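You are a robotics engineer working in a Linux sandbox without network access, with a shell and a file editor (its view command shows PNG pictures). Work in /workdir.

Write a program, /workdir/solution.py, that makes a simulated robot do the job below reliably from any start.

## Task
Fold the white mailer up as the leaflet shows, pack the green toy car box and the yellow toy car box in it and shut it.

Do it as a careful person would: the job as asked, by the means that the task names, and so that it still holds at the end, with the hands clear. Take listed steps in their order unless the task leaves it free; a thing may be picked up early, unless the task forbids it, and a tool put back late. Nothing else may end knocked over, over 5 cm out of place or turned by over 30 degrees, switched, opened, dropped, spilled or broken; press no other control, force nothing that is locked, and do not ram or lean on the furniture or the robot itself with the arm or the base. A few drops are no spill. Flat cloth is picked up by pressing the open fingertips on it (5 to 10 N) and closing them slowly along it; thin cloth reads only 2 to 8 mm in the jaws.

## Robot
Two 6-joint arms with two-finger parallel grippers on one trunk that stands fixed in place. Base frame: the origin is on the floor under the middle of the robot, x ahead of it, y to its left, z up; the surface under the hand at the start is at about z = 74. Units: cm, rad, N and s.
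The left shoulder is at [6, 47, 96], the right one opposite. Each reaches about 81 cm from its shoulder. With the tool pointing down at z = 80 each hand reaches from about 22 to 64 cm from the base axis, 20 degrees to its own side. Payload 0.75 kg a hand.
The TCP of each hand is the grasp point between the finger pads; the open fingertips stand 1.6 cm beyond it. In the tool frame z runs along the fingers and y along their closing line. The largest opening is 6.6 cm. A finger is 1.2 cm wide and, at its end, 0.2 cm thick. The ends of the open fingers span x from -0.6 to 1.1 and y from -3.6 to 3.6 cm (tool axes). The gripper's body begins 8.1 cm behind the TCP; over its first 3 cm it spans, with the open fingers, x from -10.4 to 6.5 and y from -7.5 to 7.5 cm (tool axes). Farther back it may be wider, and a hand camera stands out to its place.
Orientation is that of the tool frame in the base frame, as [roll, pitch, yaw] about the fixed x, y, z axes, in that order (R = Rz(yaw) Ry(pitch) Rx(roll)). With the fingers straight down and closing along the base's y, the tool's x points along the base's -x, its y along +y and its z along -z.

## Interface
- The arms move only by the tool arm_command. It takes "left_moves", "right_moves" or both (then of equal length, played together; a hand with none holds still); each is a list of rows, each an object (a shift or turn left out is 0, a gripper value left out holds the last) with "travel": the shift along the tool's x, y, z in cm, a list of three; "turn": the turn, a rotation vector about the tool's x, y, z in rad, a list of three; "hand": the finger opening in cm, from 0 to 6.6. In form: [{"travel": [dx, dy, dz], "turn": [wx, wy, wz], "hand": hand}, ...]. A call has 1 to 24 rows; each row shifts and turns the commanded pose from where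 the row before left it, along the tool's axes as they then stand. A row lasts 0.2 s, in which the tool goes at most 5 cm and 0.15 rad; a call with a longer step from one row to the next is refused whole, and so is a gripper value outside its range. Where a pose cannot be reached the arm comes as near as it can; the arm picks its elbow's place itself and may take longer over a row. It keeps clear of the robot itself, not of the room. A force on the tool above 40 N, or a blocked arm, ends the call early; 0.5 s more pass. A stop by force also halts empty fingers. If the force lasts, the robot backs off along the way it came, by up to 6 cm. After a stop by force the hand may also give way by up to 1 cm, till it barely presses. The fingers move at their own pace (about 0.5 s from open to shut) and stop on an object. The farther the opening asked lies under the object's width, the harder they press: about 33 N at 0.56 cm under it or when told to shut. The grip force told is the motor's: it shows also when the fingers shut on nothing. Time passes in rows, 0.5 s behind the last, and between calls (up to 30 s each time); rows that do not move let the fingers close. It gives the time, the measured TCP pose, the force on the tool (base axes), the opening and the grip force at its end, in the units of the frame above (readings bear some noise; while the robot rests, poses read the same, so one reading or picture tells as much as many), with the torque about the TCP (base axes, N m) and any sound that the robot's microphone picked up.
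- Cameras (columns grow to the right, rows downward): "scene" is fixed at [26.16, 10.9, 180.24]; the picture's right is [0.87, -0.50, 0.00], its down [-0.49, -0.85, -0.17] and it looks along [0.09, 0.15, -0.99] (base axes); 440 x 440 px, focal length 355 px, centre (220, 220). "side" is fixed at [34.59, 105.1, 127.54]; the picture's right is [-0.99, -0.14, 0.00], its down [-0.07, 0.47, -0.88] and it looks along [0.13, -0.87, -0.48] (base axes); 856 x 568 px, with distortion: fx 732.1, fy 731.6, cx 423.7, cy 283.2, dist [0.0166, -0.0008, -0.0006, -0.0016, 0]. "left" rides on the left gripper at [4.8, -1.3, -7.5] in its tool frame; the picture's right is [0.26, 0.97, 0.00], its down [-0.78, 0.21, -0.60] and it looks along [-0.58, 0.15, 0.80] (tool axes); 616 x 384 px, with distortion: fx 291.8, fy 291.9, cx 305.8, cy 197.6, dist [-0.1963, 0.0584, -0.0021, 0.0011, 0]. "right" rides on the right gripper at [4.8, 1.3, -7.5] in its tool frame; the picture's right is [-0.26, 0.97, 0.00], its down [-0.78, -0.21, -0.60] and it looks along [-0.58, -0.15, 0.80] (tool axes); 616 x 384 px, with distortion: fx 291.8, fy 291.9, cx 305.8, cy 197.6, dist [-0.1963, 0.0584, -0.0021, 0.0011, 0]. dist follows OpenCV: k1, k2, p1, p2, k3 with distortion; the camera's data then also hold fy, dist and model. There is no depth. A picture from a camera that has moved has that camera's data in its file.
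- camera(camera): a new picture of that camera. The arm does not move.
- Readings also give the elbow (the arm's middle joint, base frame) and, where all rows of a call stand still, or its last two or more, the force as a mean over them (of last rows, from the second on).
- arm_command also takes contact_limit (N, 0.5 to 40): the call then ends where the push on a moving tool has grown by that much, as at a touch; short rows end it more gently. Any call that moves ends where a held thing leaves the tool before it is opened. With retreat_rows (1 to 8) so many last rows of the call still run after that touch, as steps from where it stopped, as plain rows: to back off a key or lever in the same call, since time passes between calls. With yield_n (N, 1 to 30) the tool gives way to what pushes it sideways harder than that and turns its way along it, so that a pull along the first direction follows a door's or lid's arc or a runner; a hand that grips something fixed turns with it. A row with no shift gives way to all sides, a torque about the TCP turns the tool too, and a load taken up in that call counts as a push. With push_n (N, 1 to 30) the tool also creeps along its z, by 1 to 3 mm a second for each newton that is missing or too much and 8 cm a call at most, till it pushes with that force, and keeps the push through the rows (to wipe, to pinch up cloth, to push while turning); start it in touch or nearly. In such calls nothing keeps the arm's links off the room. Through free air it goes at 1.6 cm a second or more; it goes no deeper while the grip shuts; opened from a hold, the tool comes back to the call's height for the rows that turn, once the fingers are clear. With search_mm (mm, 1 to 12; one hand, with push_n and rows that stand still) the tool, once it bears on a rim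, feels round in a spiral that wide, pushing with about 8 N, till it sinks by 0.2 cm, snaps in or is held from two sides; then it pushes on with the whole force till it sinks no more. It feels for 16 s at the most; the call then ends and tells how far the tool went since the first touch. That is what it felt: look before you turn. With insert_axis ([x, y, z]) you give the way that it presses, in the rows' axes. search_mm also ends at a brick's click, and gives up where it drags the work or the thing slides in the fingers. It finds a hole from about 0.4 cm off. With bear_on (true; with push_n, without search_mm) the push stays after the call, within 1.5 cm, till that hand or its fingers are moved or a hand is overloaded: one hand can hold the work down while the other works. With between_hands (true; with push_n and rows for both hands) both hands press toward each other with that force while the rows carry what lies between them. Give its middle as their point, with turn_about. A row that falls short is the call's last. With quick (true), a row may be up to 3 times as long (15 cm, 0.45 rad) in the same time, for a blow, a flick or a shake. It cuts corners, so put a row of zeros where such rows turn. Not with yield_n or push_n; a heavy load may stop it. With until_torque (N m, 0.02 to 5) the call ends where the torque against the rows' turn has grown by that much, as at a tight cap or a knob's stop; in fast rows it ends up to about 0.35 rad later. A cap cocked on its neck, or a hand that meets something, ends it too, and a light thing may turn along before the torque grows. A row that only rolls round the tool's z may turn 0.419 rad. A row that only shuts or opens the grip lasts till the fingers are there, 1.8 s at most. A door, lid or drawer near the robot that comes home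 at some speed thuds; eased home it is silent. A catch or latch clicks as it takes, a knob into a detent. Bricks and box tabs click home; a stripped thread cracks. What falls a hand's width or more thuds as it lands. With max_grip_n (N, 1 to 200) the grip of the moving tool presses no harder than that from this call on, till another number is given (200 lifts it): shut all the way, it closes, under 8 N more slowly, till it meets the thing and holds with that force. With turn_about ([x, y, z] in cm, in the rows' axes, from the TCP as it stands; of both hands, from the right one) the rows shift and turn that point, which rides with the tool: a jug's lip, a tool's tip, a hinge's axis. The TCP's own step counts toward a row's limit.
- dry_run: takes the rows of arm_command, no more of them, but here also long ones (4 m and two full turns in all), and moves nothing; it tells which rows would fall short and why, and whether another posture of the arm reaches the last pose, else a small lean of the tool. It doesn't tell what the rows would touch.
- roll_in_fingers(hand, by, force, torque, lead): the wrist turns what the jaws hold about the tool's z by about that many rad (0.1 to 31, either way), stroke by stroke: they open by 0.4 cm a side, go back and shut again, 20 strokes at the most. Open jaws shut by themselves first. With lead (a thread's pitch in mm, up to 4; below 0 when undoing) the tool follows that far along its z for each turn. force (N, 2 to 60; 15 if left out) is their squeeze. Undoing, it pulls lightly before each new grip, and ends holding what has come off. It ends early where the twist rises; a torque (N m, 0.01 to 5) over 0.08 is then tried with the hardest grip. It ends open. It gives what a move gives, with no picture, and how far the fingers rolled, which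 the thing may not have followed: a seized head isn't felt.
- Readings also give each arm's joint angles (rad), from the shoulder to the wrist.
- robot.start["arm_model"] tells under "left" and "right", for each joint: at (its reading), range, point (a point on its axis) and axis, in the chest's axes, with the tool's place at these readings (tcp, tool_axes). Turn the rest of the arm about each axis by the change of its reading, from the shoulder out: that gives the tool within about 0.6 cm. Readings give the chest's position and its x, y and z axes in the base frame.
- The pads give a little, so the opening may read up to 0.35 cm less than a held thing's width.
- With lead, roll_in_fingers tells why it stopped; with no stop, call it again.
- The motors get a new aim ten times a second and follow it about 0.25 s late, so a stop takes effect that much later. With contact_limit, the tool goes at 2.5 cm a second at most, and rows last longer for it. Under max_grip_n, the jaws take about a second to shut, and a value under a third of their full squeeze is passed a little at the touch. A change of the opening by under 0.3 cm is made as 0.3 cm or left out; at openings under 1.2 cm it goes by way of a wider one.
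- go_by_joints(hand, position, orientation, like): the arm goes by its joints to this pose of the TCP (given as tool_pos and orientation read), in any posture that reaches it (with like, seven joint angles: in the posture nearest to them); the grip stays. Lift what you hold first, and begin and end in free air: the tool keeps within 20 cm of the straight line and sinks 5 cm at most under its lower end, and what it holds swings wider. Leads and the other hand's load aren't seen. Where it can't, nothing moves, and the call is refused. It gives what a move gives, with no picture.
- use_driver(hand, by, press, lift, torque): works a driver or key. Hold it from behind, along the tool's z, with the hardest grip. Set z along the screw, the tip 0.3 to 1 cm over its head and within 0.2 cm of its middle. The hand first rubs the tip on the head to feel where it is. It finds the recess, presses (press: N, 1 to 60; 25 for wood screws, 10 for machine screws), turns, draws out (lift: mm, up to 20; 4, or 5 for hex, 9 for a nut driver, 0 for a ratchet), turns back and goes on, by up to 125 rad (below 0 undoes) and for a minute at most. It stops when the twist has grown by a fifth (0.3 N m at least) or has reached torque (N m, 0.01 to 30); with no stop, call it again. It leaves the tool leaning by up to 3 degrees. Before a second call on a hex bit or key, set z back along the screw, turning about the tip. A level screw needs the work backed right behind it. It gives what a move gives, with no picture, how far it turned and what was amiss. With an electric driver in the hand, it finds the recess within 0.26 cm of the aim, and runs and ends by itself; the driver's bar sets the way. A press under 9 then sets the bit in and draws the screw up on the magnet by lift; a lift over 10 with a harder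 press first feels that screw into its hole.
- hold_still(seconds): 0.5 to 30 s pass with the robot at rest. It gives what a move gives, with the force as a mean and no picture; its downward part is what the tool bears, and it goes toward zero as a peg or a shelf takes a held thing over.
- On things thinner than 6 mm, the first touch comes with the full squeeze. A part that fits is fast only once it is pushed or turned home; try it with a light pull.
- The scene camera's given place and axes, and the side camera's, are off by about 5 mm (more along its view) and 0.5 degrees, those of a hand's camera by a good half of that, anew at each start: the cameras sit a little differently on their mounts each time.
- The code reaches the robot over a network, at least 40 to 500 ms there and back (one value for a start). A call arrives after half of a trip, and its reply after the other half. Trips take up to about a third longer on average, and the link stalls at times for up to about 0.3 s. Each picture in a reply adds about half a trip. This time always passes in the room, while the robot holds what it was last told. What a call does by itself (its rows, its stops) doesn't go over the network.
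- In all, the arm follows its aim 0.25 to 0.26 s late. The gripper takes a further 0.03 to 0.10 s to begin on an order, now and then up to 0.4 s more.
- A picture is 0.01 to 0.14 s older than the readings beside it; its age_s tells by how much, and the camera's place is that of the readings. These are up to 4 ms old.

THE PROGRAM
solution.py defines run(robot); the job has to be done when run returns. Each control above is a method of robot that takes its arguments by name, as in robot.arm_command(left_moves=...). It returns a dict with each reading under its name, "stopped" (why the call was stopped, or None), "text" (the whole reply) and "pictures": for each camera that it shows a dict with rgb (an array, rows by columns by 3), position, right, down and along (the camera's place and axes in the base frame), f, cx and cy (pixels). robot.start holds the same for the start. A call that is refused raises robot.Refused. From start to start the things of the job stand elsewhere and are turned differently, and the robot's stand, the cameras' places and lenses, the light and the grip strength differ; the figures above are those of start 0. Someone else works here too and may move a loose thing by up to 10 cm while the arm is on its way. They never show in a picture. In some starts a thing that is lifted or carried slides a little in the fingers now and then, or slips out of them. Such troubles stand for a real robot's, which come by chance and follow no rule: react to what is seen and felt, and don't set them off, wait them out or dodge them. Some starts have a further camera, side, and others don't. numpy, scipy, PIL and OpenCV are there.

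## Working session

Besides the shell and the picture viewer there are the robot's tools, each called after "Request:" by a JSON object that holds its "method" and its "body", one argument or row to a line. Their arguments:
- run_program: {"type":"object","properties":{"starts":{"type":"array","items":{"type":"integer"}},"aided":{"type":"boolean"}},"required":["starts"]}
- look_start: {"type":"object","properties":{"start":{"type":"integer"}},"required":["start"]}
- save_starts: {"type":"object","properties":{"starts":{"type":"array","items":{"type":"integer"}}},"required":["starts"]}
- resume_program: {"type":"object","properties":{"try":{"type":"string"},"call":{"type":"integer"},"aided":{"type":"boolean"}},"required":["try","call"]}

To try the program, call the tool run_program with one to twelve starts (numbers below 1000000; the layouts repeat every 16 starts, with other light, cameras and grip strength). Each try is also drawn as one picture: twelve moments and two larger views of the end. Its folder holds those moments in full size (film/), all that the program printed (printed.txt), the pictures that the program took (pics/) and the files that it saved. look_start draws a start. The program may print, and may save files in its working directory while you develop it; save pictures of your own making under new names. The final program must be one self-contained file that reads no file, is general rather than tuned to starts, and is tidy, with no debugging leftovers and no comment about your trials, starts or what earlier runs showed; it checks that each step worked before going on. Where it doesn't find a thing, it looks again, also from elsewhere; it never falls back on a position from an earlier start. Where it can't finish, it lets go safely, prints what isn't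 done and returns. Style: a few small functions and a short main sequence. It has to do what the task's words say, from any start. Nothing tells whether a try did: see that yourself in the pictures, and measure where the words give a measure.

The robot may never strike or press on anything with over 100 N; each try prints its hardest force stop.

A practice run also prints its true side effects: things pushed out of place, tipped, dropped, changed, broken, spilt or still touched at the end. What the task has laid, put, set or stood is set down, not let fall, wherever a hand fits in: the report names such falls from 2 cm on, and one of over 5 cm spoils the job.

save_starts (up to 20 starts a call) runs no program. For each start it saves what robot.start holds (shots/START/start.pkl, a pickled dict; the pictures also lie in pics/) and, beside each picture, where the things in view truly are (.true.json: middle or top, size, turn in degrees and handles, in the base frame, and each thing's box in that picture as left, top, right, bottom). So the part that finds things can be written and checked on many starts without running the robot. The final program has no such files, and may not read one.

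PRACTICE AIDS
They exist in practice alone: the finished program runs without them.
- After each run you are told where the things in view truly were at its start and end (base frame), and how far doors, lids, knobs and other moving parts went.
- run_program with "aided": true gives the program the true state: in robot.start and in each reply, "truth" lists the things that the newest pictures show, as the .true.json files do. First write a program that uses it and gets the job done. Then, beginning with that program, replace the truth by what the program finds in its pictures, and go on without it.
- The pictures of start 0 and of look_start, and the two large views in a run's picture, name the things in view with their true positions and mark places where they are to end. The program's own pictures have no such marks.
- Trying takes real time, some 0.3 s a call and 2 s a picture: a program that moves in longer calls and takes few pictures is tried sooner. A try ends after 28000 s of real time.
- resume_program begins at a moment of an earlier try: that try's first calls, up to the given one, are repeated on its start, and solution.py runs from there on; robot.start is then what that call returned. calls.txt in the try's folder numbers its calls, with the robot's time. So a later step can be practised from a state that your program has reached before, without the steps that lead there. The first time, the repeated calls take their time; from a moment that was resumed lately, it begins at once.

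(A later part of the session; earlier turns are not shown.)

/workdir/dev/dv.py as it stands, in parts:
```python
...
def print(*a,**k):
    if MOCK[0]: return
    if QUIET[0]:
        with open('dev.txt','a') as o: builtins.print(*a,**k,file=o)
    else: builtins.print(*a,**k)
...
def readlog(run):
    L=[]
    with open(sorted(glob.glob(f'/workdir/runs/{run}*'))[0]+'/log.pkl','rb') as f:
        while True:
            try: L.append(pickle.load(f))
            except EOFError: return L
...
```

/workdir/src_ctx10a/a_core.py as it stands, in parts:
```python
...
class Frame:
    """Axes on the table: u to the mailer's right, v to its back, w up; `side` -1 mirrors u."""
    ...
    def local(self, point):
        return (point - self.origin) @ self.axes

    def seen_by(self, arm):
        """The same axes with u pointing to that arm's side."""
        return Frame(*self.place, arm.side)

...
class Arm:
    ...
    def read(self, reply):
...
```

```bash
cd /workdir && for s in 1 6 8 9 11 12; do python dev/summ.py 056_start$s; echo; done; cat dev/tr.py; cat dev/mont.py
```

```text
056_start1 <survey1 21> <parkg 26> <parky 45> <fetch 87> <survey2 125> flick fw2/0 [37.3 4.8 -87] [0.6 0.1 -0.2] flick fw17/0 [38 4.5 -84] lfe-35 fw83 rfe-35 <front 191> [37.4 4.7 -88] [0.5 0 0.3] flick rbe18/0 [38 4.2 -88] [0.5 0 -0.1] lbe-6+6 bw78 rbe-8+8 <back 264> [38.1 4.1 -88] [0.6 0.1 -0.1] fw80 bw64 rbe92 rfe95 <rears 298> [38.1 4.2 -88] [0.6 0.2 -0.1] lfe91 lbe92 fw71 <lears 334> [38.1 4.1 -88] fw84 <walls 361> flick riw4/6 raise[25,9,7,84,63] roll[94,50,15,84,63] s s s k2 close[90,81,100,86,87] press[90,93,86,88,88] [37.3 5.5 -90] [0.7 0.1 0.2] fw88 bw88 riw86 rwt93 <rside 428> flick liw6/6 raise[0,8,8,88,88] roll[90,59,18,88,88] s s k2 close[90,81,99,89,88] press[90,90,89,89,89] [37.4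 4.4 -90] [0.7 0.2 0.3] liw89 lwt90 <lside 493> [37.4 4.4 -90] [0.6 0.2 0.3] <green 532> [37.4 4.4 -90] [0.6 0.2 0.5] <yellow 562> [37.5 4.6 -91] [0.7 0.2 0.5] lwg86+27 <lwing 592> [37.5 1.6 -90] [0.7 0.3 -0.3] rwg86 <rwing 622> [36.9 1.5 -91] [0.7 0.3 0.4] l92 t-0+78 <shut 665>

056_start6 <survey1 21> 
  the green toy car box was not found B43 spot_car:55
  <parkg 51> <parky 69> <fetch 102> <survey2 140> flick fw16/0 [37.6 3.5 -87] [0.2 0.7 0.9] rfe-37 fw87 lfe-37 <front 173> flick rbe18/0 [38.3 3.2 -87] [0.2 0.7 0.6] lbe-6+6 bw80 rbe-8+8 <back 235> [38.3 3.2 -87] [0.2 0.7 0.4] bw60 rbe95 rfe94 fw80 <rears 269> [38.3 3.2 -87] [0.1 0.8 0.4] lbe94 bw65 fw70 lfe93 <lears 305> [38.5 3.5 -88] [0.2 0.7 0.9] fw87 <walls 333> flick riw6/5 raise[26,9,9,87,65] roll[93,47,19,85,65] s s s k2 close[90,80,100,88,87] press[90,93,86,88,88] [37.7 4.7 -91] [0.2 0.7 0.9] bw89 riw86 rwt93 <rside 402> flick liw8/8 raise[0,10,9,88,89] roll[90,57,20,88,89] s s s k2 close[90,81,100,88,89] press[90,90,90,89,90] [38 4.1 -91] [0.2 0.7 0.8] lwt90 liw90 <lside 470> 
  the green toy car box was not found B493 spot_car:55
  [38 4.1 -91] [0.2 0.8 0.8] 
  the green toy car box was not found B526 spot_car:55
  [38 4.1 -91] [0.2 0.7 0.8] [38 4.1 -91] [0.2 0.8 0.8] <green 576> [38 4.2 -91] [0.2 0.7 0.9] <yellow 608> [38.1 4.1 -91] [0.1 0.7 1.1] lwg86 <lwing 638> [37.9 1.6 -91] [0.3 0.7 0.7] rwg89 <rwing 668> [36.9 1.7 -91] [0.3 0.7 0.9] l91 t0+99 <shut 710>

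056_start8 <survey1 21> <parkg 24> <parky 46> <fetch 82> <survey2 120> flick fw16/0 [37.4 4.5 -87] lfe-37+32 fw86 rfe-37 <front 153> flick rbe22/0 [38 4 -89.] lbe-7+7 bw80 rbe-6+6 <back 212> [38.2 3.8 -89] bw60 fw80 rfe95 rbe94 <rears 247> [38.2 3.8 -89] lbe93 bw68 lfe93 fw71 <lears 284> [38.3 3.9 -89] fw87 <walls 313> flick riw0/0 raise[1,0,0,86,68] roll[1,0,0,86,68] 
  !369 close_side:276 stopped in row 2 (right hand): force 40 N (the rea
  the inner wall did not come against the outer wall B377 close_side:280
  [39.7 4.7 -89] bw80 flick riw8/5 raise[26,8,10,86,80] roll[93,50,19,85,80] s s k2 close[90,80,100,88,87] press[90,94,86,88,88] [38.4 5.6 -89] bw91 riw86 rwt93 <rside 456> flick liw6/8 raise[0,10,8,88,91] roll[90,57,19,88,91] s s k2 close[90,80,100,88,89] press[90,91,89,89,90] [38.2 4.7 -91] lwt91 liw89 <lside 527> [37.6 5 -90] [37.6 5 -90] <green 580> [37.6 5.1 -90] [37.6 5.1 -90] <yellow 625> [37.9 5 -90] lwg86 <lwing 655> [37.8 2.3 -90] rwg89 <rwing 685> [36.6 2.8 -89] l91 t-1+111 <shut 729>

056_start9 <survey1 21> <parkg 26> <parky 44> <fetch 76> <survey2 114> flick fw14/0 [37 3.5 -86] lfe-34 fw84 rfe-34 <front 147> [37.4 3.9 -88] flick rbe16/0 [38 3.7 -87] lbe-9+9 bw80 rbe-8+8 <back 221> [38 3.6 -87] bw61 fw80 rbe94 rfe91 <rears 256> [38.6 3.5 -91] lbe81 lwg5-5 bw71 lfe93 fw66 <lears 292> [38.7 3.8 -92] fw84 <walls 320> flick riw6/6 raise[25,10,9,84,71] roll[94,49,17,84,71] s s s k2 close[90,81,100,87,87] press[90,90,89,88,88] [37.4 5 -91] bw89 fw88 riw89 rwt90 <rside 387> flick liw7/8 raise[0,9,9,88,88] roll[90,61,19,88,88] s s s k2 close[90,80,100,88,89] press[90,92,87,89,90] [37.8 4.6 -91] lwt92 liw87 <lside 454> [37.8 4.6 -91] <green 493> [37.8 4.6 -91] <yellow 522> [38 4.4 -91] lwg86 <lwing 552> [38 1.3 -90] rwg89 <rwing 583> [36.4 -3.4 -81] l30 t77 [36.1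 -3.5 -80] [0.5 0.5 0.4] l91 t88 <shut 656>

056_start11 <survey1 21> <parkg 26> <parky 47> 
  !55 drag_blank:174 stopped in row 4 (left hand): force 40 N (the read
  <fetch 82> <survey2 120> flick fw16/0 [37.5 5.1 -88] lfe-36 fw84 rfe-36 <front 155> flick rbe17/0 [38.1 5.1 -90] lbe-5+5 bw78 rbe-9+9 <back 215> [38.1 5.1 -90] bw59 fw80 rbe95 rfe93 <rears 249> [38.4 5 -93] lbe84 lfe93 bw68 fw68 <lears 283> [38.6 5.1 -93] fw84 <walls 309> flick riw7/5 raise[26,8,10,84,68] roll[94,52,21,84,68] s s s k2 close[90,81,100,86,87] press[90,93,86,88,88] [38.5 5.6 -89] bw89 fw88 riw86 rwt93 <rside 379> flick liw5/8 raise[0,10,6,88,89] roll[90,52,16,88,89] s s s k2 close[90,80,100,87,89] press[90,93,86,89,89] [38.4 4.6 -90] lwt93 liw86 <lside 456> [37.7 5.4 -89] [37.7 5.4 -89] <green 517> [37.8 5.4 -89] <yellow 554> [38.1 5.3 -90] lwg87+6 <lwing 584> [38.2 2.7 -89] rwg89 <rwing 614> [37.3 3 -88] l91 t-1+80 <shut 658>

056_start12 <survey1 21> <parkg 24> <parky 45> <fetch 94> <survey2 132> flick fw4/0 [37.6 5.2 -88] fw3 flick fw21/0 [38.4 5 -86] lfe-36 fw86 rfe-36 <front 197> flick rbe8/0 [38.9 5 -88] lbe-8+8 bw81 rbe-8+8 <back 257> [38.9 5.1 -88] fw80 bw61 rbe95 rfe96 <rears 293> [39.5 5.1 -92] lfe95 lbe82 fw72 lwg5-5 bw73 <lears 332> [39.6 5.2 -93] fw87 <walls 360> flick riw6/5 raise[26,10,9,87,73] roll[93,54,20,85,73] s k2 close[90,81,100,87,87] press[90,94,86,88,88] [38.1 5.7 -88] bw89 rwt94 riw86 <rside 430> flick liw7/7 raise[0,9,9,88,89] roll[90,64,20,88,89] s k2 close[90,80,100,86,88] press[90,92,87,89,89] [38.1 4.6 -89] liw87 lwt92 <lside 503> [38.1 4.6 -89] <green 541> [38.1 4.6 -89] [38.1 4.7 -89] [0.4 -0.5 -0.7] <yellow 602> [38.3 4.8 -89] lwg88 <lwing 633> [38.1 2.7 -89] l-2+5 rwg89 <rwing 663> [37.3 2.8 -88] l91-5 t0+110 <shut 706>

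"""trace of tips in the TRUE mailer frame if known: tr.py run from to [pattern]"""
import sys; sys.path.insert(0,'/workdir/dev')
from dv import *
a=sys.argv; start=re.search(r'start(\d+)',sorted(glob.glob(f'/workdir/runs/{a[1]}*'))[0])[1]
st=pickle.load(open(glob.glob(f'/workdir/runs/*_start{start}/state/*.pkl')[0],'rb'))
A={h:Arm(h,st['start']) for h in('left','right')}; f=lambda p,d=1:' '.join(f'{x:.{d}f}' for x in p)
for l in readlog(a[1]):
    if l['kind']!='arm_command' or not int(a[2])<=l['n']<=int(a[3]) or len(a)>4 and not re.search(a[4],l['site']): continue
    o=''; F=Frame(*l['place'])
    for h,m in A.items():
        m.read(l['r']); m.offset,m.aimed,_=l['arms'][h]
        if h+'_moves' in l['kw']:
            p=m.now; e=(p.tip-m.goal.tip)@F.axes; z=p.R[:,2]@F.axes
            o+=f" |{h[0]}{len(l['kw'][h+'_moves'])} {f(F.local(p.tip))} L{np.degrees(np.arctan2(-z[0],-z[2])):.0f} w{m.width:.2f} g{m.squeeze:.0f} F {f(m.force@F.axes,0)}"+(f" err {f(e)}" if np.abs(e).max()>.35 else '')
    print(l['n'],l['site'].split('>')[-2 if 'against' in l['site'] else -1].split(':')[-1],o,'STOP'*bool(l['r']['stopped']),l['r'].get('heard') or '')
import sys,glob,cv2,numpy as np
# usage: mont.py run cam[,cam] cols [x0 y0 x1 y1 scale] [from:to]
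run=sorted(glob.glob(f'/workdir/runs/{sys.argv[1]}*'))[-1] if sys.argv[1]!='last' else sorted(glob.glob('/workdir/runs/*'))[-1]
cams=sys.argv[2].split(','); cols=int(sys.argv[3]); a=sys.argv[4:]
sl=slice(None)
if a and ':' in a[-1]: sl=slice(*[int(x) if x else None for x in a.pop().split(':')])
fs=[f for f in sorted(glob.glob(run+'/pics/*.png'),key=lambda f:int(f.split('/')[-1].split('_')[0])) if f[:-4].split('_')[-1] in cams and '/000_' not in f][sl]
ims=[]
for f in fs:
    im=cv2.imread(f)
    if f[:-4].split('_')[-1] in('left','right'): im=im[::-1,::-1]
    if len(a)>=4: im=im[int(a[1]):int(a[3]),int(a[0]):int(a[2])]
    s=float(a[-1]) if len(a) in(1,5) else 1
    im=cv2.resize(im,None,fx=s,fy=s,interpolation=cv2.INTER_CUBIC if s>1 else cv2.INTER_AREA)
    cv2.putText(im,f.split('/')[-1][:-4],(3,14),0,0.5,(0,255,255),1); ims.append(im)
H=max(i.shape[0] for i in ims);W=max(i.shape[1] for i in ims)
out=np.zeros((H*((len(ims)+cols-1)//cols),W*min(cols,len(ims)),3),np.uint8)
for k,i in enumerate(ims): out[k//cols*H:k//cols*H+i.shape[0],k%cols*W:k%cols*W+i.shape[1]]=i
cv2.imwrite('/workdir/view/a.png',out); print(run,len(ims),out.shape)
```

```bash
cd /workdir && grep -n ">>" runs/056_start5/dev.txt | head -5 | cut -c1-400; python dev/tr.py 056_start5 316 335; echo; python dev/tr.py 056_start5 405 480
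```

```text
18:329 >> stand_front_wall:186>against:40 ["left hand out of reach, approached as far as the arm can: row 3 (row 3: the arm would meet the robot's body; short by 0.6 cm and 0.0 rad)"]
19:330 >> stand_front_wall:186>against:40 ["left hand out of reach, approached as far as the arm can: row 1 (row 1: the arm would meet the robot's body; short by 1.4 cm and 0.0 rad)"]
21:358 >> stand_front_wall:186>against:40 ["left hand out of reach, approached as far as the arm can: row 3 (row 3: the arm would meet the robot's body; short by 1.6 cm and 0.0 rad)"]
22:359 >> stand_front_wall:186>against:40 ["left hand out of reach, approached as far as the arm can: row 1 (row 1: the arm would meet the robot's body; short by 1.5 cm and 0.0 rad)"]
24:386 >> stand_front_wall:186>against:40 ["left hand out of reach, approached as far as the arm can: row 2 (row 2: the arm would meet the robot's body; short by 0.5 cm and 0.0 rad)"]
316 51  |r3 21.4 -2.9 14.0 L20 w6.56 g0 F -2 4 -3  
317 51  |r12 21.4 -3.2 14.0 L20 w0.00 g23 F 2 -4 1  
318 51  |r15 9.0 -2.8 9.1 L20 w0.00 g23 F 6 -5 0  
319 35  |r12 1.6 -1.3 9.0 L20 w0.00 g23 F 8 -6 1  
321 35  |r3 1.5 -1.3 1.1 L20 w0.00 g24 F -1 0 2  
322 36  |r5 1.6 -1.4 0.4 L19 w0.00 g24 F 9 -6 26  
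323 185  |l3 -22.6 -1.5 13.9 L-20 w6.59 g0 F 2 5 -2  
324 185  |l24 -30.8 7.6 12.9 L-8 w0.00 g23 F 2 5 -1  
325 185  |l24 -26.0 6.2 14.6 L-37 w0.00 g24 F 2 5 -3  
326 185  |l13 -22.6 -1.6 13.8 L-48 w0.00 g24 F 2 4 -3  
327 185  |l21 -17.2 -7.6 7.9 L-49 w0.00 g24 F 0 2 3  
328 185  |l1 -17.1 -7.6 5.9 L-49 w0.00 g23 F -3 -2 2  
329 186  |l10 -13.9 -8.2 3.7 L-49 w0.00 g24 F -2 -1 4 err -7.4 -2.6 1.1 |r10 1.6 -1.3 0.4 L19 w0.00 g23 F 3 -3 25  
330 186  |l7 -13.7 -8.2 3.7 L-49 w0.00 g23 F -3 -1 4 err -7.2 -2.6 1.1 |r7 1.6 -1.4 0.5 L19 w0.00 g24 F -1 3 10  
331 186  |l5 -8.2 -4.4 1.9 L-47 w0.00 g24 F -10 -3 2 err -1.7 1.2 -0.7 |r5 1.9 -1.3 0.4 L20 w0.00 g23 F 1 2 18 err 0.4 0.0 0.1  
332 187  |l7 -16.8 -6.9 5.8 L-49 w0.00 g23 F 2 2 -4 |r7 1.9 -1.3 0.4 L20 w0.00 g24 F -2 1 15 err 0.4 0.0 0.1  
333 43  |r4 1.6 -1.2 0.6 L21 w0.00 g23 F -3 3 -1  
334 46  |r7 13.4 -1.6 9.8 L21 w0.00 g23 F -5 5 -2  
335 59  |l1 -16.8 -6.9 8.8 L-49 w0.00 g24 F 3 2 -4  

405 35  |r12 1.4 -1.2 9.2 L20 w0.00 g23 F 8 -7 -0  
407 35  |r3 2.0 -2.7 0.5 L18 w0.00 g24 F 4 -0 11 err 0.5 -1.4 -0.7  
408 35  |r1 1.5 -1.5 0.6 L19 w0.00 g23 F 7 -6 3 err 0.0 -0.2 -0.6  
409 35  |r1 1.5 -1.2 1.0 L20 w0.00 g23 F -8 6 -4  
410 36  |r5 1.7 -1.3 0.4 L19 w0.00 g23 F 2 -4 27  
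411 185  |l4 -22.8 -1.1 13.7 L-20 w6.56 g0 F 2 5 -1  
412 185  |l24 -30.6 8.0 12.7 L-8 w0.00 g24 F 2 4 -2  
413 185  |l24 -26.1 6.8 14.5 L-37 w0.00 g23 F 2 4 -3  
414 185  |l13 -22.6 -1.0 13.8 L-49 w0.00 g24 F 2 4 -1  
415 185  |l23 -16.9 -8.5 7.9 L-49 w0.00 g23 F 1 3 2  
416 185  |l1 -17.1 -8.7 6.0 L-49 w0.00 g24 F -1 1 3  
417 186  |l11 -14.9 -8.9 4.5 L-49 w0.00 g23 F -2 -1 4 err -8.4 -4.2 1.9 |r11 1.7 -1.3 0.4 L19 w0.00 g23 F 1 -2 27  
418 186  |l9 -14.7 -9.0 4.5 L-49 w0.00 g23 F -3 -1 3 err -8.2 -4.3 1.9 |r9 1.6 -1.3 0.5 L20 w0.00 g24 F 4 -3 7  
419 186  |l6 -9.0 -4.0 1.1 L-45 w0.00 g23 F -24 -12 7 err -2.5 0.7 -1.5 |r6 1.9 -1.1 0.4 L19 w0.00 g24 F 5 2 31 err 0.4 0.2 0.1  
420 187  |l8 -16.8 -7.0 5.8 L-49 w0.00 g24 F 3 2 -6 |r8 2.0 -1.1 0.4 L19 w0.00 g23 F 10 -7 29 err 0.5 0.2 0.1  
421 43  |r4 1.7 -1.1 0.4 L20 w0.00 g23 F 10 -6 13  
422 46  |r7 13.9 -1.2 9.2 L19 w0.00 g24 F -5 6 -2 err 0.2 -0.3 -0.8  
423 59  |l1 -16.8 -7.2 8.9 L-49 w0.00 g23 F 2 3 -5  
424 59  |l19 -22.4 -1.0 13.8 L-49 w0.00 g24 F -1 -2 -4 |r19 21.4 -4.0 13.2 L19 w0.00 g24 F -6 4 -2 err 0.1 -0.3 -0.8  
425 59  |l24 -29.0 9.3 14.2 L-21 w6.59 g0 F -3 -4 0 |r24 21.6 -4.0 13.3 L19 w6.59 g0 F -3 6 -2 err 0.4 -0.3 -0.7  
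426 59  |l24 -28.4 4.6 12.1 L-9 w6.59 g0 F -3 -4 -0 |r24 21.6 -4.0 13.4 L19 w6.59 g0 F -2 3 -2 err 0.3 -0.3 -0.6  
427 59  |l13 -22.5 -1.0 13.8 L-20 w6.59 g0 F -3 -5 -1 |r13 21.6 -3.9 13.3 L19 w6.59 g0 F -3 6 -1 err 0.3 -0.2 -0.7  
428 59  |l3 -23.4 0.8 11.8 L-20 w6.59 g0 F -1 -5 0 |r3 22.5 -2.5 11.5 L19 w6.59 g0 F 3 -5 1 err 0.1 -0.4 -0.5  
433 51  |l17 -9.0 -3.0 9.1 L-20 w0.00 g24 F -3 -4 1  
434 35  |l10 -1.5 -1.3 9.0 L-20 w0.00 g24 F -6 -4 1  
436 35  |l3 -1.7 -1.3 1.1 L-20 w0.00 g23 F -1 -1 2  
437 36  |l5 -1.7 -1.4 0.7 L-20 w0.00 g24 F -6 -4 28 err -0.2 -0.1 0.4  
438 63  |r3 21.7 -4.3 14.0 L19 w6.59 g0 F 0 1 -4  
439 63  |r17 21.7 -4.3 13.9 L12 w6.59 g0 F 4 -4 -0  
440 63  |r7 19.0 -0.5 8.0 L12 w6.59 g0 F 3 -6 1  
441 63  |r2 19.0 -0.6 3.5 L12 w6.59 g0 F -1 -0 3  
442 64  |r3 19.1 -0.6 1.4 L12 w6.59 g0 F -1 1 3  
443 65  |r2 19.1 -0.7 0.7 L12 w6.59 g0 F 2 -3 11  
444 67  |l5 -1.7 -1.4 0.7 L-20 w0.00 g23 F -16 -5 30 err -0.2 -0.1 0.4 |r5 18.3 -0.5 0.8 L12 w6.59 g1 F 17 -9 10  
445 70  |l2 -1.7 -1.4 0.7 L-20 w0.00 g23 F -13 -4 30 err -0.2 -0.1 0.4 |r2 15.1 -1.2 6.1 L13 w6.59 g0 F 0 -0 -3 err -1.1 -0.7 -0.3  
446 71  |l4 -1.7 -1.4 0.7 L-20 w0.00 g23 F -7 -4 30 err -0.2 -0.1 0.4 |r4 19.1 -0.5 5.1 L12 w6.59 g0 F -4 7 -2  
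448 226  |r5 19.3 -0.3 1.2 L12 w6.59 g0 F 4 -5 2  
449 228  |l17 -1.7 -1.4 0.7 L-20 w0.00 g23 F -8 -5 31 err -0.2 -0.1 0.4 |r17 8.1 -0.2 12.1 L19 w6.59 g0 F 7 -6 2  
450 229  |l6 -1.7 -1.4 0.7 L-20 w0.00 g24 F -7 -3 30 err -0.2 -0.1 0.4 |r6 17.6 -0.3 10.9 L19 w6.59 g0 F -5 5 -3  
452 254  |r7 23.1 -2.4 1.8 L39 w0.00 g24 F -1 1 2  
453 257  |l16 -1.7 -1.4 0.7 L-20 w0.00 g23 F -8 -4 30 err -0.2 -0.1 0.4 |r16 9.7 -2.1 6.1 L47 w4.10 g0 F 6 -4 5 err 0.4 0.3 -0.1  
454 258  |l4 -1.6 -1.4 0.7 L-20 w0.00 g24 F -7 -4 30 err -0.1 -0.1 0.4 |r4 8.4 -2.0 6.1 L41 w3.07 g0 F 4 -2 -1 err 0.5 0.4 0.1  
456 43  |l4 -1.6 -1.4 0.7 L-20 w0.00 g24 F -11 -6 18 err -0.1 -0.1 0.4  
457 46  |l7 -13.5 -0.8 10.1 L-20 w0.00 g24 F 4 5 -2  
458 200  |l2 -13.5 -0.9 15.9 L-20 w0.00 g24 F 0 -0 -4  
459 200  |l10 -22.1 -1.6 13.9 L-20 w0.00 g23 F 3 4 -1  
460 200  |l24 -22.3 -2.3 13.4 L-32 w6.59 g0 F 1 1 2  
461 200  |l15 -22.1 -1.7 13.9 L-42 w6.59 g0 F 1 1 1  
462 200  |l22 -12.9 12.3 17.7 L-42 w6.59 g0 F -3 -7 -0  
463 200  |l1 -12.9 12.6 17.7 L-43 w6.59 g0 F 1 1 2  
464 201  |l12 -1.8 11.7 14.3 L-43 w1.54 g2 F -5 -5 3 err -0.3 0.7 0.2  
465 202  |l1 -1.5 11.5 14.4 L-43 w0.38 g30 F -4 -3 4 err 0.0 0.4 0.3  
466 206  |l9 -1.6 6.7 15.8 L-42 w0.26 g30 F 3 7 6 err -0.1 0.5 0.6  
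467 265  |r13 5.8 -1.0 6.1 L17 w4.06 g0 F -1 2 5 err -1.2 -0.3 4.4 STOP 
468 265  |r8 4.7 0.1 6.5 L7 w3.90 g0 F 17 -15 32 err -2.3 0.9 4.8  
469 267  |r1 4.5 0.2 6.6 L5 w3.36 g0 F 11 -10 27 err -2.8 0.9 5.0  
470 267  |r1 4.3 0.2 6.7 L3 w2.82 g1 F 7 -9 25 err -3.3 0.9 5.2  
471 267  |r1 4.7 0.1 6.8 L5 w2.27 g2 F -8 1 20 err -3.2 0.9 5.3  
472 267  |r1 4.9 0.1 6.9 L7 w1.70 g2 F -8 0 20 err -3.2 0.9 5.3  
473 269  |r1 5.3 0.1 6.9 L9 w1.38 g2 F -6 -1 20 err -3.1 0.8 5.1  
474 270  |r1 5.3 0.1 6.9 L10 w0.00 g4 F -2 -3 20 err -3.0 0.8 5.2  
475 276  |r18 3.4 0.2 6.8 L9 w0.00 g2 F 3 -3 4 err -1.5 0.9 5.4 STOP 
476 276  |r24 3.0 0.2 6.6 L8 w0.00 g1 F 13 -10 35 err -1.6 0.8 4.3  
477 276  |r5 3.0 0.2 6.7 L8 w0.00 g1 F 5 -4 6 err -1.9 1.0 5.3 STOP 
478 276  |r24 3.0 0.2 6.5 L8 w0.00 g0 F 3 -4 34 err -1.6 0.8 4.2  
479 276  |r5 3.0 0.2 6.6 L8 w0.00 g0 F 4 -4 6 err -1.9 1.0 5.2 STOP 
480   |r1 2.7 0.2 6.9 L9 w1.50 g0 F -2 0 5  
```

```bash
cd /workdir && python - <<'E'
import sys; sys.path.insert(0,'dev')
from dv import *
L=readlog('056_start5')
for l in L:
    if l['n'] in (329,330): print(l['r']['text'][:1200]); print(l['place'])
E
```

```text
t: 757.9
left_tool_pos: [25.93, 17.53, 78.97]
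left_orientation: [-2.243, 0.248, -3.009]
left_contact_force: [-1.2, 2.4, 4.0]
left_moment: [0.08, 0.12, 0.01]
left_width: 0.0
left_gripper_force: 23.6
left_joint angles: [0.768, 0.424, 0.0, 2.621, -0.517, -0.84, 1.318]
left_elbow: [18.81, 34.59, 120.91]
left hand out of reach, approached as far as the arm can: row 3 (row 3: the arm would meet the robot's body; short by 0.6 cm and 0.0 rad)
right_tool_pos: [37.54, 2.51, 76.37]
right_orientation: [-2.817, 0.195, -0.436]
right_contact_force: [-2.8, -3.6, 25.0]
right_moment: [-0.11, -0.12, -0.05]
right_width: 0.0
right_gripper_force: 23.4
right_joint angles: [0.92, 0.897, 0.0, 1.203, 0.354, 0.789, -1.974]
right_elbow: [22.49, -25.41, 110.09]
left joints allow a turn about the tool's z of: [0.873, -0.698]
right joints allow a turn about the tool's z of: [4.887, -1.047]
chest position: [-0.04, -0.01, 96.01]
chest axes: [[1.0, 0.0, 0.0004], [0.0, 1.0, 0.0001], [-0.0004, -0.0001, 1.0]]
[ 38.29   4.59 -87.7 ]
t: 758.8
left_tool_pos: [25.97, 17.28, 78.93]
left_orientation: [-2.239, 0.248, -3.007]
left_contact_force: [-1.2, 2.8, 3.6]
left_moment: [-0.05, 0.04, -0.01]
left_width: 0.0
left_gripper_force: 23.4
left_joint angles: [0.777, 0.429, 0.0, 2.615, -0.508, -0.84, 1.318]
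left_elbow: [18.79, 34.49, 120.8]
left hand out of reach, approached as far as the arm can: row 1 (row 1: the arm would meet the robot's body; short by 1.4 cm and 0.0 rad)
right_tool_pos: [37.54, 2.51, 76.4]
right_orientation: [-2.817, 0.202, -0.443]
right_contact_force: [2.6, 1.4, 10.1]
right_moment: [-0.15, -0.1, 0.06]
right_width: 0.0
right_gripper_force: 24.0
right_joint angles: [0.918, 0.895, 0.0, 1.206, 0.363, 0.787, -1.974]
right_elbow: [22.49, -25.41, 110.09]
left joints allow a turn about the tool's z of: [0.873, -0.698]
right joints allow a turn about the tool's z of: [4.887, -1.047]
chest position: [-0.02, -0.01, 96.01]
chest axes: [[1.0, 0.0, 0.0002], [0.0, 1.0, 0.0001], [-0.0002, -0.0001, 1.0]]
[ 38.29   4.59 -87.7 ]
```

```bash
cd /workdir && cat > dev/plat.py <<'E'
import sys; sys.path.insert(0,'/workdir/dev')
from dv import *
def dist(tip,R):
    P=tip+PALM@R.T
    d=np.hypot(np.maximum(P[:,0]-16.9,0),np.maximum(P[:,2]-83,0)); k=d.argmin()
    return d[k],PALM[k],P[k]
if __name__=='__main__':
  for run in sorted(glob.glob('/workdir/runs/05[56]*')):
    rows=[]
    for l in readlog(run.split('/')[-1]):
        if l['kind']!='arm_command': continue
        for h in('left','right'):
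            if h+'_moves' not in l['kw']: continue
            R=Rotation.from_euler('xyz',l['r'][h+'_orientation']).as_matrix(); p=np.array(l['r'][h+'_tool_pos'])
            d,c,P=dist(p+1.6*R[:,2],R)
            oor=f"{h} hand out of reach" in l['r']['text']
            rows.append((d,oor,l['n'],h,l['site'].split('>')[-2 if 'against' in l['site'] else -1],c,P))
    rows.sort(key=lambda r:r[0]); print(run.split('/')[-1])
    for r in rows[:2]+[r for r in rows[2:] if r[1]][:3]: print('  ',f'{r[0]:.1f}',*r[1:])
E
python dev/plat.py
```

```text
055_start1
   1.8 False 297 left fold_ear:169 [ 6.5  2.5 -8.8] [18.39 26.66 83.93]
   1.9 False 138 right flick:65 [-1.8  7.5 -9.3] [18.83  2.96 82.31]
055_start2
   0.7 False 252 right fold_ear:169 [ 6.5 -2.5 -8.8] [ 17.51 -18.68  83.41]
   1.6 False 135 right fold_front_wall:92 [-1.8  7.5 -9.3] [18.46  3.22 82.45]
055_start4
   1.1 False 241 right fold_ear:169 [ 6.5 -2.5 -8.8] [ 17.8  -17.3   83.71]
   2.0 False 152 right flick:65 [ 1.8  7.5 -9.3] [18.93  0.72 82.59]
055_start5
   0.0 True 281 left fold_ear:170 [ 6.5  2.5 -8.8] [15.06 24.4  81.59]
   0.3 False 382 left fold_ear:169 [ 6.5  2.5 -8.8] [16.95 29.03 83.26]
055_start6
   1.2 False 282 left fold_ear:169 [ 6.5  2.5 -8.8] [18.05 26.27 83.25]
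   2.1 False 246 right fold_ear:169 [ 6.5 -2.5 -8.8] [ 18.85 -20.48  83.67]
055_start8
   1.9 False 217 right fold_ear:169 [ 6.5 -2.5 -8.8] [ 18.71 -20.12  83.66]
   2.1 False 268 left fold_ear:169 [ 6.5  2.5 -8.8] [18.74 27.95 84.05]
056_start1
   1.9 False 145 right fold_front_wall:92 [-1.8  7.5 -9.3] [18.79  2.62 82.42]
   2.0 False 140 right flick:65 [-1.8  7.5 -9.3] [18.88  2.44 82.28]
056_start10
   2.1 False 167 right fold_front_wall:92 [ 1.8  7.5 -9.3] [19.01 -0.22 83.14]
   2.2 False 131 right flick:65 [ 1.8  7.5 -9.3] [19.14  0.37 83.12]
056_start11
   2.4 False 141 right fold_front_wall:92 [ 1.8  7.5 -9.3] [19.27 -0.62 83.1 ]
   2.6 False 136 right flick:65 [ 1.8  7.5 -9.3] [19.51 -0.32 82.77]
056_start12
   1.6 False 151 right fold_front_wall:92 [ 1.8  7.5 -9.3] [18.46  0.13 82.93]
   1.7 False 146 right flick:65 [ 1.8  7.5 -9.3] [18.58  0.21 82.58]
056_start5
   0.0 True 358 left stand_front_wall:186 [  6.5   2.5 -11.2] [16.5  25.38 81.86]
   0.0 True 359 left stand_front_wall:186 [  6.5   2.5 -11.2] [16.51 25.34 81.82]
   0.0 True 386 left stand_front_wall:186 [ 6.5  2.5 -8.8] [16.8  23.82 80.64]
   0.0 True 387 left stand_front_wall:186 [ 6.5  2.5 -8.8] [16.82 23.65 80.61]
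   0.0 True 417 left stand_front_wall:186 [  6.5   2.5 -11.2] [16.42 26.07 82.01]
056_start6
   2.1 False 159 right fold_front_wall:92 [-1.8  7.5 -9.3] [19.    0.22 82.9 ]
   2.2 False 154 right flick:65 [-1.8  7.5 -9.3] [19.13  0.09 82.3 ]
056_start8
   2.2 False 134 right flick:65 [-1.8  7.5 -9.3] [19.07  1.6  82.1 ]
   2.2 False 139 right fold_front_wall:92 [-1.8  7.5 -9.3] [19.09  1.7  82.41]
056_start9
   2.1 False 133 right fold_front_wall:92 [ 1.8  7.5 -9.3] [18.98 -2.64 83.31]
   2.3 False 128 right flick:65 [ 1.8  7.5 -9.3] [19.21 -2.74 82.85]
```

```bash
cd /workdir && for s in 10 1 12 8 9; do echo == $s; python dev/tr.py 056_start$s 110 275 'fold_front_wall' | grep -E '^[0-9]+ (65|67|70|71|92|93|94) ' | cut -c1-175; grep FLICK runs/056_start$s/dev.txt | grep fw; done
```

```text
== 10
131 65  |r2 4.1 -9.1 0.8 L-0 w6.53 g0 F 6 -3 14  
132 67  |l5 0.4 3.9 0.4 L-41 w0.00 g22 F -1 5 22 |r5 5.0 -4.3 1.3 L-0 w6.59 g1 F 7 -6 6 err 1.0 3.9 0.5  
133 70  |l2 0.4 3.9 0.4 L-41 w0.00 g22 F -1 1 22 |r2 5.6 -2.4 4.8 L-2 w6.55 g0 F 1 -1 -4 err 1.6 2.3 -1.2  
134 71  |l5 0.4 3.9 0.4 L-42 w0.00 g22 F -5 -5 25 |r5 4.1 -8.1 5.5 L-0 w6.55 g0 F -9 3 -4  
136 92  |r5 4.2 -8.4 1.1 L-0 w6.55 g0 F 1 1 1  
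137 94  |l18 0.4 3.9 0.4 L-42 w0.00 g22 F -3 -4 24 |r18 4.7 2.8 2.3 L-1 w6.55 g0 F 8 -5 3 err 0.7 0.4 -1.0  
162 65  |r2 4.0 -9.1 0.8 L0 w6.53 g0 F 4 -1 12  
163 67  |l5 0.3 4.0 0.4 L-41 w0.00 g22 F -1 10 20 |r5 4.0 -8.4 0.9 L-1 w6.61 g1 F 15 -24 11  
164 70  |l2 0.2 4.0 0.4 L-41 w0.00 g21 F -6 1 24 |r2 6.2 -2.2 4.7 L-2 w6.55 g0 F 1 1 -3 err 2.2 3.2 -1.3  
165 71  |l5 0.2 4.0 0.4 L-41 w0.00 g22 F -6 -5 25 |r5 3.9 -8.7 5.6 L-0 w6.55 g0 F -9 3 -3  
167 92  |r5 4.6 -9.4 0.8 L-1 w6.55 g0 F 7 -2 3 err 0.6 -0.1 -0.5  
168 94  |l18 0.2 4.1 0.4 L-41 w0.00 g22 F -5 -1 25 |r18 4.6 2.1 2.6 L-1 w6.55 g0 F 7 -3 3 err 0.6 0.4 -0.7  
193 65  |r2 4.2 -9.1 0.8 L-0 w6.53 g0 F 7 -2 12  
194 67  |l5 0.3 3.9 0.4 L-41 w0.00 g22 F -6 8 22 |r5 4.2 -8.3 0.9 L-1 w6.61 g1 F 12 -25 7  
195 70  |l2 0.3 4.0 0.4 L-41 w0.00 g22 F -7 -1 24 |r2 6.7 -2.2 5.0 L-3 w6.55 g0 F 1 0 -3 err 2.7 3.2 -1.1  
196 71  |l6 0.3 4.0 0.4 L-41 w0.00 g22 F -8 -3 26 |r6 4.1 -8.8 5.5 L-0 w6.55 g0 F -8 5 -3  
198 92  |r5 4.1 -9.2 1.2 L-0 w6.55 g0 F -0 -0 2  
199 94  |l18 0.3 4.0 0.4 L-41 w0.00 g22 F -6 -3 26 |r18 4.6 2.0 2.5 L-1 w6.55 g0 F 7 -4 3 err 0.6 0.4 -0.8  
256 65  |r2 4.0 -9.1 0.8 L-0 w6.53 g0 F 4 -1 14  
257 67  |l5 0.3 4.1 0.4 L-41 w0.00 g22 F -7 8 23 |r5 4.2 -8.3 0.9 L-1 w6.61 g2 F 18 -30 12  
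258 70  |l3 0.3 4.2 0.4 L-41 w0.00 g22 F -9 2 26 |r3 5.0 -6.3 3.8 L-4 w6.59 g1 F 5 -13 -1 err 1.0 -1.0 -2.2  
259 71  |l6 0.3 4.2 0.4 L-41 w0.00 g22 F -8 -8 27 |r6 3.8 -8.6 5.4 L-0 w6.55 g0 F -8 5 -2  
261 92  |r5 3.8 -9.2 1.3 L-0 w6.55 g0 F -1 1 2  
262 94  |l18 0.3 4.2 0.4 L-42 w0.00 g22 F -7 -3 26 |r18 3.5 1.6 4.3 L0 w6.55 g0 F 13 -11 18 err -0.5 -0.1 1.0  
135 FLICK fw 0 0 [0.   0.5  0.29]
166 FLICK fw 0 0 [ 0.   -0.23  0.29]
197 FLICK fw 1 0 [ 0.   -0.16  0.31]
260 FLICK fw 14 0 [ 0.   -0.13  0.32]
== 1
140 65  |r2 4.1 -9.0 0.6 L0 w6.56 g0 F 5 -3 13  
141 67  |l5 0.3 4.0 0.5 L-41 w0.00 g24 F -6 2 24 |r5 3.8 -8.3 0.7 L-1 w6.60 g1 F 13 -20 10  
142 70  |l2 0.3 4.2 0.5 L-42 w0.00 g24 F -2 3 23 |r2 5.9 -2.6 4.7 L-2 w6.58 g0 F 1 1 -4 err 1.9 2.8 -1.1  
143 71  |l5 0.3 4.2 0.5 L-42 w0.00 g24 F -3 -1 25 |r5 3.8 -8.3 5.0 L0 w6.58 g0 F -10 4 -3 err -0.2 0.3 -0.4  
145 92  |r5 4.0 -9.1 0.8 L-0 w6.58 g0 F 1 0 3 err -0.0 0.1 -0.4  
146 94  |l18 0.3 4.2 0.5 L-42 w0.00 g24 F -4 -2 24 |r18 4.5 2.1 1.9 L-1 w6.58 g0 F 8 -5 4 err 0.5 0.4 -1.3  
172 65  |r2 4.2 -9.2 0.6 L-0 w6.56 g0 F 3 -1 12  
173 67  |l5 0.5 4.1 0.4 L-42 w0.00 g23 F -2 7 20 |r5 4.1 -8.3 0.7 L-0 w6.60 g2 F 9 -21 9  
174 70  |l2 0.5 4.2 0.5 L-42 w0.00 g23 F -5 1 24 |r2 4.7 -6.1 4.4 L-2 w6.60 g1 F 4 -11 -1 err 0.7 -0.7 -1.4  
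175 71  |l5 0.5 4.2 0.5 L-42 w0.00 g23 F -6 -3 25 |r5 3.9 -8.7 5.5 L0 w6.58 g0 F -9 4 -2  
177 92  |r5 4.1 -9.2 1.0 L0 w6.58 g0 F 1 1 2  
178 94  |l18 0.5 4.2 0.5 L-42 w0.00 g23 F -5 -2 25 |r18 3.8 1.5 4.1 L1 w6.56 g0 F 11 -10 18 err -0.2 -0.2 1.0  
144 FLICK fw 2 0 [ 0.   -0.2   0.12]
176 FLICK fw 17 0 [ 0.   -0.13  0.06]
== 12
146 65  |r2 4.2 -9.2 0.7 L-0 w6.60 g0 F 6 -1 13  
147 67  |l5 0.4 4.2 0.6 L-41 w0.00 g26 F -1 5 24 |r5 4.1 -8.3 0.7 L-1 w6.60 g1 F 13 -19 7  
148 70  |l2 0.3 4.3 0.6 L-41 w0.00 g26 F -3 -2 25 |r2 5.8 -2.7 4.9 L-2 w6.60 g0 F 1 2 -3 err 1.8 2.7 -1.0  
149 71  |l5 0.3 4.3 0.6 L-41 w0.00 g26 F -5 -6 27 |r5 4.0 -8.9 5.4 L0 w6.60 g0 F -9 3 -3  
151 92  |r5 4.2 -9.3 1.0 L0 w6.60 g0 F 1 0 2  
152 94  |l18 0.3 4.3 0.6 L-41 w0.00 g26 F -4 -3 27 |r18 4.7 2.1 2.4 L-1 w6.60 g0 F 7 -4 3 err 0.7 0.4 -0.7  
178 65  |r2 4.3 -9.0 0.7 L-0 w6.57 g0 F 6 -3 11  
179 67  |l5 0.3 4.2 0.6 L-41 w0.00 g26 F -4 6 24 |r5 4.3 -8.2 0.7 L-1 w6.60 g0 F 15 -24 8  
180 70  |l2 0.2 4.4 0.6 L-41 w0.00 g26 F -4 -1 24 err -0.3 0.4 0.3 |r2 4.7 -5.8 4.7 L-2 w6.60 g0 F 1 -9 1 err 0.7 -0.5 -1.2  
181 71  |l5 0.2 4.4 0.6 L-41 w0.00 g26 F -5 -4 27 err -0.3 0.4 0.3 |r5 4.0 -8.5 5.5 L-0 w6.60 g0 F -9 4 -3  
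183 92  |r5 4.1 -8.9 1.2 L-0 w6.60 g0 F 1 0 3  
184 94  |l18 0.2 4.4 0.6 L-41 w0.00 g26 F -2 -2 26 err -0.3 0.4 0.3 |r18 3.9 2.0 4.5 L0 w6.57 g0 F 12 -10 20 err -0.1 0.2 1.3  
150 FLICK fw 4 0 [ 0.   -0.17  0.13]
182 FLICK fw 21 0 [ 0.   -0.07  0.14]
== 8
134 65  |r2 4.2 -9.1 0.5 L-0 w6.59 g0 F 1 -1 11  
135 67  |l5 0.2 4.1 0.3 L-41 w0.00 g19 F -1 6 20 |r5 4.0 -8.3 0.6 L-1 w6.62 g0 F 9 -20 8  
136 70  |l2 0.2 4.1 0.3 L-41 w0.00 g19 F -4 3 22 |r2 4.3 -6.7 4.3 L-2 w6.59 g0 F 4 -11 -1 err 0.3 -1.4 -1.5  
137 71  |l5 0.2 4.1 0.3 L-41 w0.00 g18 F -6 -3 24 |r5 3.9 -8.6 5.2 L-0 w6.59 g0 F -8 5 -2  
139 92  |r5 4.1 -9.1 0.9 L-0 w6.59 g0 F -1 1 2  
140 94  |l18 0.2 4.2 0.3 L-41 w0.00 g19 F -3 0 22 |r18 3.6 1.6 4.3 L0 w6.56 g0 F 12 -10 21 err -0.4 -0.1 1.2  
138 FLICK fw 16 0 [ 0.   -0.12  0.03]
== 9
128 65  |r2 4.2 -9.1 0.6 L-0 w6.58 g0 F 4 -1 10  
129 67  |l5 0.4 4.0 0.4 L-41 w0.00 g25 F -5 3 21 |r5 4.0 -8.5 0.6 L-1 w6.61 g0 F 12 -22 10  
130 70  |l2 0.3 4.1 0.4 L-41 w0.00 g25 F -4 2 22 |r2 4.5 -6.7 4.3 L-2 w6.60 g0 F 4 -11 -1 err 0.5 -1.2 -1.5  
131 71  |l5 0.4 4.1 0.4 L-42 w0.00 g25 F -5 -1 26 |r5 4.1 -8.8 5.3 L-0 w6.60 g0 F -8 4 -3  
133 92  |r5 4.1 -9.3 1.1 L-0 w6.60 g0 F -0 0 2  
134 94  |l18 0.4 4.2 0.4 L-41 w0.00 g25 F -5 -1 25 |r18 3.7 1.4 4.3 L0 w6.58 g0 F 13 -10 20 err -0.3 -0.1 1.2  
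132 FLICK fw 14 0 [ 0.   -0.33  0.08]
```

```bash
cd /workdir && cat > dev/flk.py <<'E'
import sys; sys.path.insert(0,'/workdir/dev')
from dv import *
for run in sorted(glob.glob('/workdir/runs/'+sys.argv[1]+'*')):
    name=run.split('/')[-1]; st=pickle.load(open(glob.glob(run+'/state/*.pkl')[0],'rb'))
    A={h:Arm(h,st['start']) for h in('left','right')}
    FL={int(l.split()[0]):l.split()[2:5] for l in open(run+'/dev.txt') if 'FLICK' in l}
    L=[l for l in readlog(name)]; byn={l['n']:l for l in L}
    for n,res in FL.items():
        h='left' if res[0][0]=='l' else 'right'; o=[]
        for k in (n-3,n-2):
            l=byn[k]; m=A[h]; m.read(l['r']); m.offset,m.aimed,_=l['arms'][h]; F=Frame(*l['place']).seen_by(m)
            out=-Y if res[0]=='fw' else X
            f=lambda p:F.local(p.tip+p.R[:,1]*np.sign(p.R[:,1]@F.axes@out)*3.3)
            o.append((f(m.now),f(m.goal)))
        width={'fw':6.01,'rbe':4.91}.get(res[0],8.81)
        at=o[0][0]-width*out; r=o[1][0]-at; g=o[1][1]-at
        rad=lambda r:(round(float(np.hypot(r@out,r[2]))-width,1),round(float(np.degrees(np.arctan2(r[2],r@out)))),round(float(r@np.cross(out,Z)),1))
        print(name[4:],res,'now',rad(r),'goal',rad(g))
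E
python dev/flk.py 05[56] | sort -k2,2 -k3,3 | awk '{$1=$1};1' | cut -c1-90
```

```text
start1 ['fw', '0', '0'] now (-1.8, 83, -1.3) goal (-0.0, 60, 0.3)
start10 ['fw', '0', '0'] now (-0.5, 41, -0.6) goal (2.1, 37, 0.9)
start10 ['fw', '0', '0'] now (-2.2, 92, -1.9) goal (-0.0, 59, 0.1)
start10 ['fw', '1', '0'] now (-1.9, 92, -2.3) goal (0.0, 60, 0.3)
start5 ['fw', '10', '0'] now (-1.2, 58, -0.8) goal (0.0, 60, 0.1)
start1 ['fw', '12', '0'] now (-0.5, 37, -0.6) goal (0.0, 60, 0.1)
start10 ['fw', '14', '0'] now (-0.9, 37, -0.8) goal (0.0, 60, 0.3)
start9 ['fw', '14', '0'] now (-0.4, 41, -0.5) goal (0.0, 60, 0.1)
start4 ['fw', '15', '0'] now (-0.2, 42, -0.3) goal (-0.0, 60, 0.2)
start6 ['fw', '15', '0'] now (-0.3, 41, -0.4) goal (0.0, 60, -0.0)
start8 ['fw', '15', '0'] now (-0.2, 40, -0.4) goal (-0.0, 59, 0.2)
start11 ['fw', '16', '0'] now (-0.2, 44, -0.4) goal (-0.0, 59, 0.1)
start6 ['fw', '16', '0'] now (-0.2, 44, -0.4) goal (0.1, 60, 0.4)
start8 ['fw', '16', '0'] now (-0.2, 40, -0.3) goal (-0.0, 59, 0.1)
start1 ['fw', '17', '0'] now (-0.6, 45, -0.6) goal (-0.0, 59, 0.2)
start5 ['fw', '17', '0'] now (-0.1, 42, -0.2) goal (-0.0, 60, 0.1)
start2 ['fw', '19', '0'] now (-0.3, 36, -0.3) goal (0.0, 60, 0.1)
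start1 ['fw', '2', '0'] now (-2.0, 87, -1.9) goal (0.0, 60, -0.1)
start12 ['fw', '21', '0'] now (-0.7, 48, -0.4) goal (0.0, 60, 0.4)
start12 ['fw', '4', '0'] now (-1.8, 85, -1.5) goal (0.0, 60, 0.2)
start2 ['fw', '4', '0'] now (-1.5, 84, -1.2) goal (-0.0, 59, 0.1)
start11 ['liw', '5', '8'] now (-0.4, 44, 0.3) goal (-0.0, 40, 0.2)
start1 ['liw', '6', '6'] now (-0.8, 45, 0.5) goal (-0.0, 40, -0.1)
start4 ['liw', '6', '6'] now (-0.8, 43, 0.4) goal (-0.0, 40, -0.1)
start8 ['liw', '6', '8'] now (-0.6, 42, 0.3) goal (-0.0, 40, -0.1)
start8 ['liw', '6', '8'] now (-0.9, 46, 0.5) goal (-0.0, 40, 0.2)
start12 ['liw', '7', '7'] now (-0.7, 43, 0.2) goal (-0.0, 40, -0.0)
start9 ['liw', '7', '8'] now (-0.7, 42, 0.2) goal (-0.0, 40, -0.2)
start10 ['liw', '8', '8'] now (-0.9, 42, 0.3) goal (-0.0, 40, -0.2)
start2 ['liw', '8', '8'] now (-0.6, 40, 0.1) goal (-0.0, 40, -0.2)
start6 ['liw', '8', '8'] now (-0.9, 42, 0.3) goal (-0.0, 40, -0.1)
start1 ['rbe', '16', '0'] now (0.1, 38, -0.1) goal (0.0, 60, -0.3)
start5 ['rbe', '16', '0'] now (0.0, 35, -0.1) goal (-0.0, 59, -0.3)
start9 ['rbe', '16', '0'] now (0.1, 39, -0.1) goal (0.0, 59, -0.2)
start10 ['rbe', '17', '0'] now (0.1, 37, -0.1) goal (-0.0, 59, -0.3)
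start11 ['rbe', '17', '0'] now (-0.0, 39, -0.3) goal (-0.0, 59, -0.4)
start6 ['rbe', '17', '0'] now (0.0, 34, -0.0) goal (0.0, 60, -0.2)
start1 ['rbe', '18', '0'] now (0.1, 38, -0.2) goal (0.0, 60, -0.4)
start6 ['rbe', '18', '0'] now (0.0, 39, -0.3) goal (-0.0, 59, -0.2)
start8 ['rbe', '18', '0'] now (0.0, 37, -0.1) goal (0.0, 60, -0.3)
start2 ['rbe', '20', '0'] now (0.0, 39, -0.1) goal (0.0, 60, -0.4)
start4 ['rbe', '20', '0'] now (-0.0, 46, -0.5) goal (-0.0, 59, -0.3)
start5 ['rbe', '20', '0'] now (0.1, 41, -0.1) goal (0.0, 60, -0.2)
start8 ['rbe', '22', '0'] now (0.0, 43, -0.3) goal (0.0, 60, -0.3)
start12 ['rbe', '8', '0'] now (-1.6, 75, 1.5) goal (-0.0, 59, -0.3)
start8 ['riw', '0', '0'] now (-1.3, 48, 1.0) goal (-0.1, 40, 0.0)
start10 ['riw', '11', '4'] now (-0.7, 41, 0.1) goal (-0.0, 40, -0.1)
start1 ['riw', '4', '6'] now (-0.8, 43, 0.5) goal (-0.0, 40, -0.2)
start8 ['riw', '4', '6'] now (-0.8, 44, 0.7) goal (-0.0, 40, -0.1)
start1 ['riw', '5', '5'] now (-1.1, 45, 0.8) goal (-0.0, 40, -0.1)
start2 ['riw', '5', '5'] now (-0.9, 44, 0.7) goal (-0.0, 40, -0.1)
start4 ['riw', '5', '6'] now (-0.7, 42, 0.4) goal (-0.0, 40, -0.1)
start5 ['riw', '5', '6'] now (-1.1, 43, 0.6) goal (-0.0, 40, -0.1)
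start6 ['riw', '5', '5'] now (-1.1, 44, 0.9) goal (0.0, 40, 0.0)
start12 ['riw', '6', '5'] now (-1.0, 46, 0.9) goal (-0.0, 40, -0.2)
start6 ['riw', '6', '5'] now (-1.3, 48, 1.0) goal (-0.0, 40, 0.0)
start9 ['riw', '6', '6'] now (-1.0, 46, 0.7) goal (-0.0, 40, -0.3)
start11 ['riw', '7', '5'] now (-1.0, 44, 0.6) goal (-0.0, 40, -0.0)
start8 ['riw', '8', '5'] now (-1.1, 44, 0.6) goal (-0.0, 40, -0.1)
```

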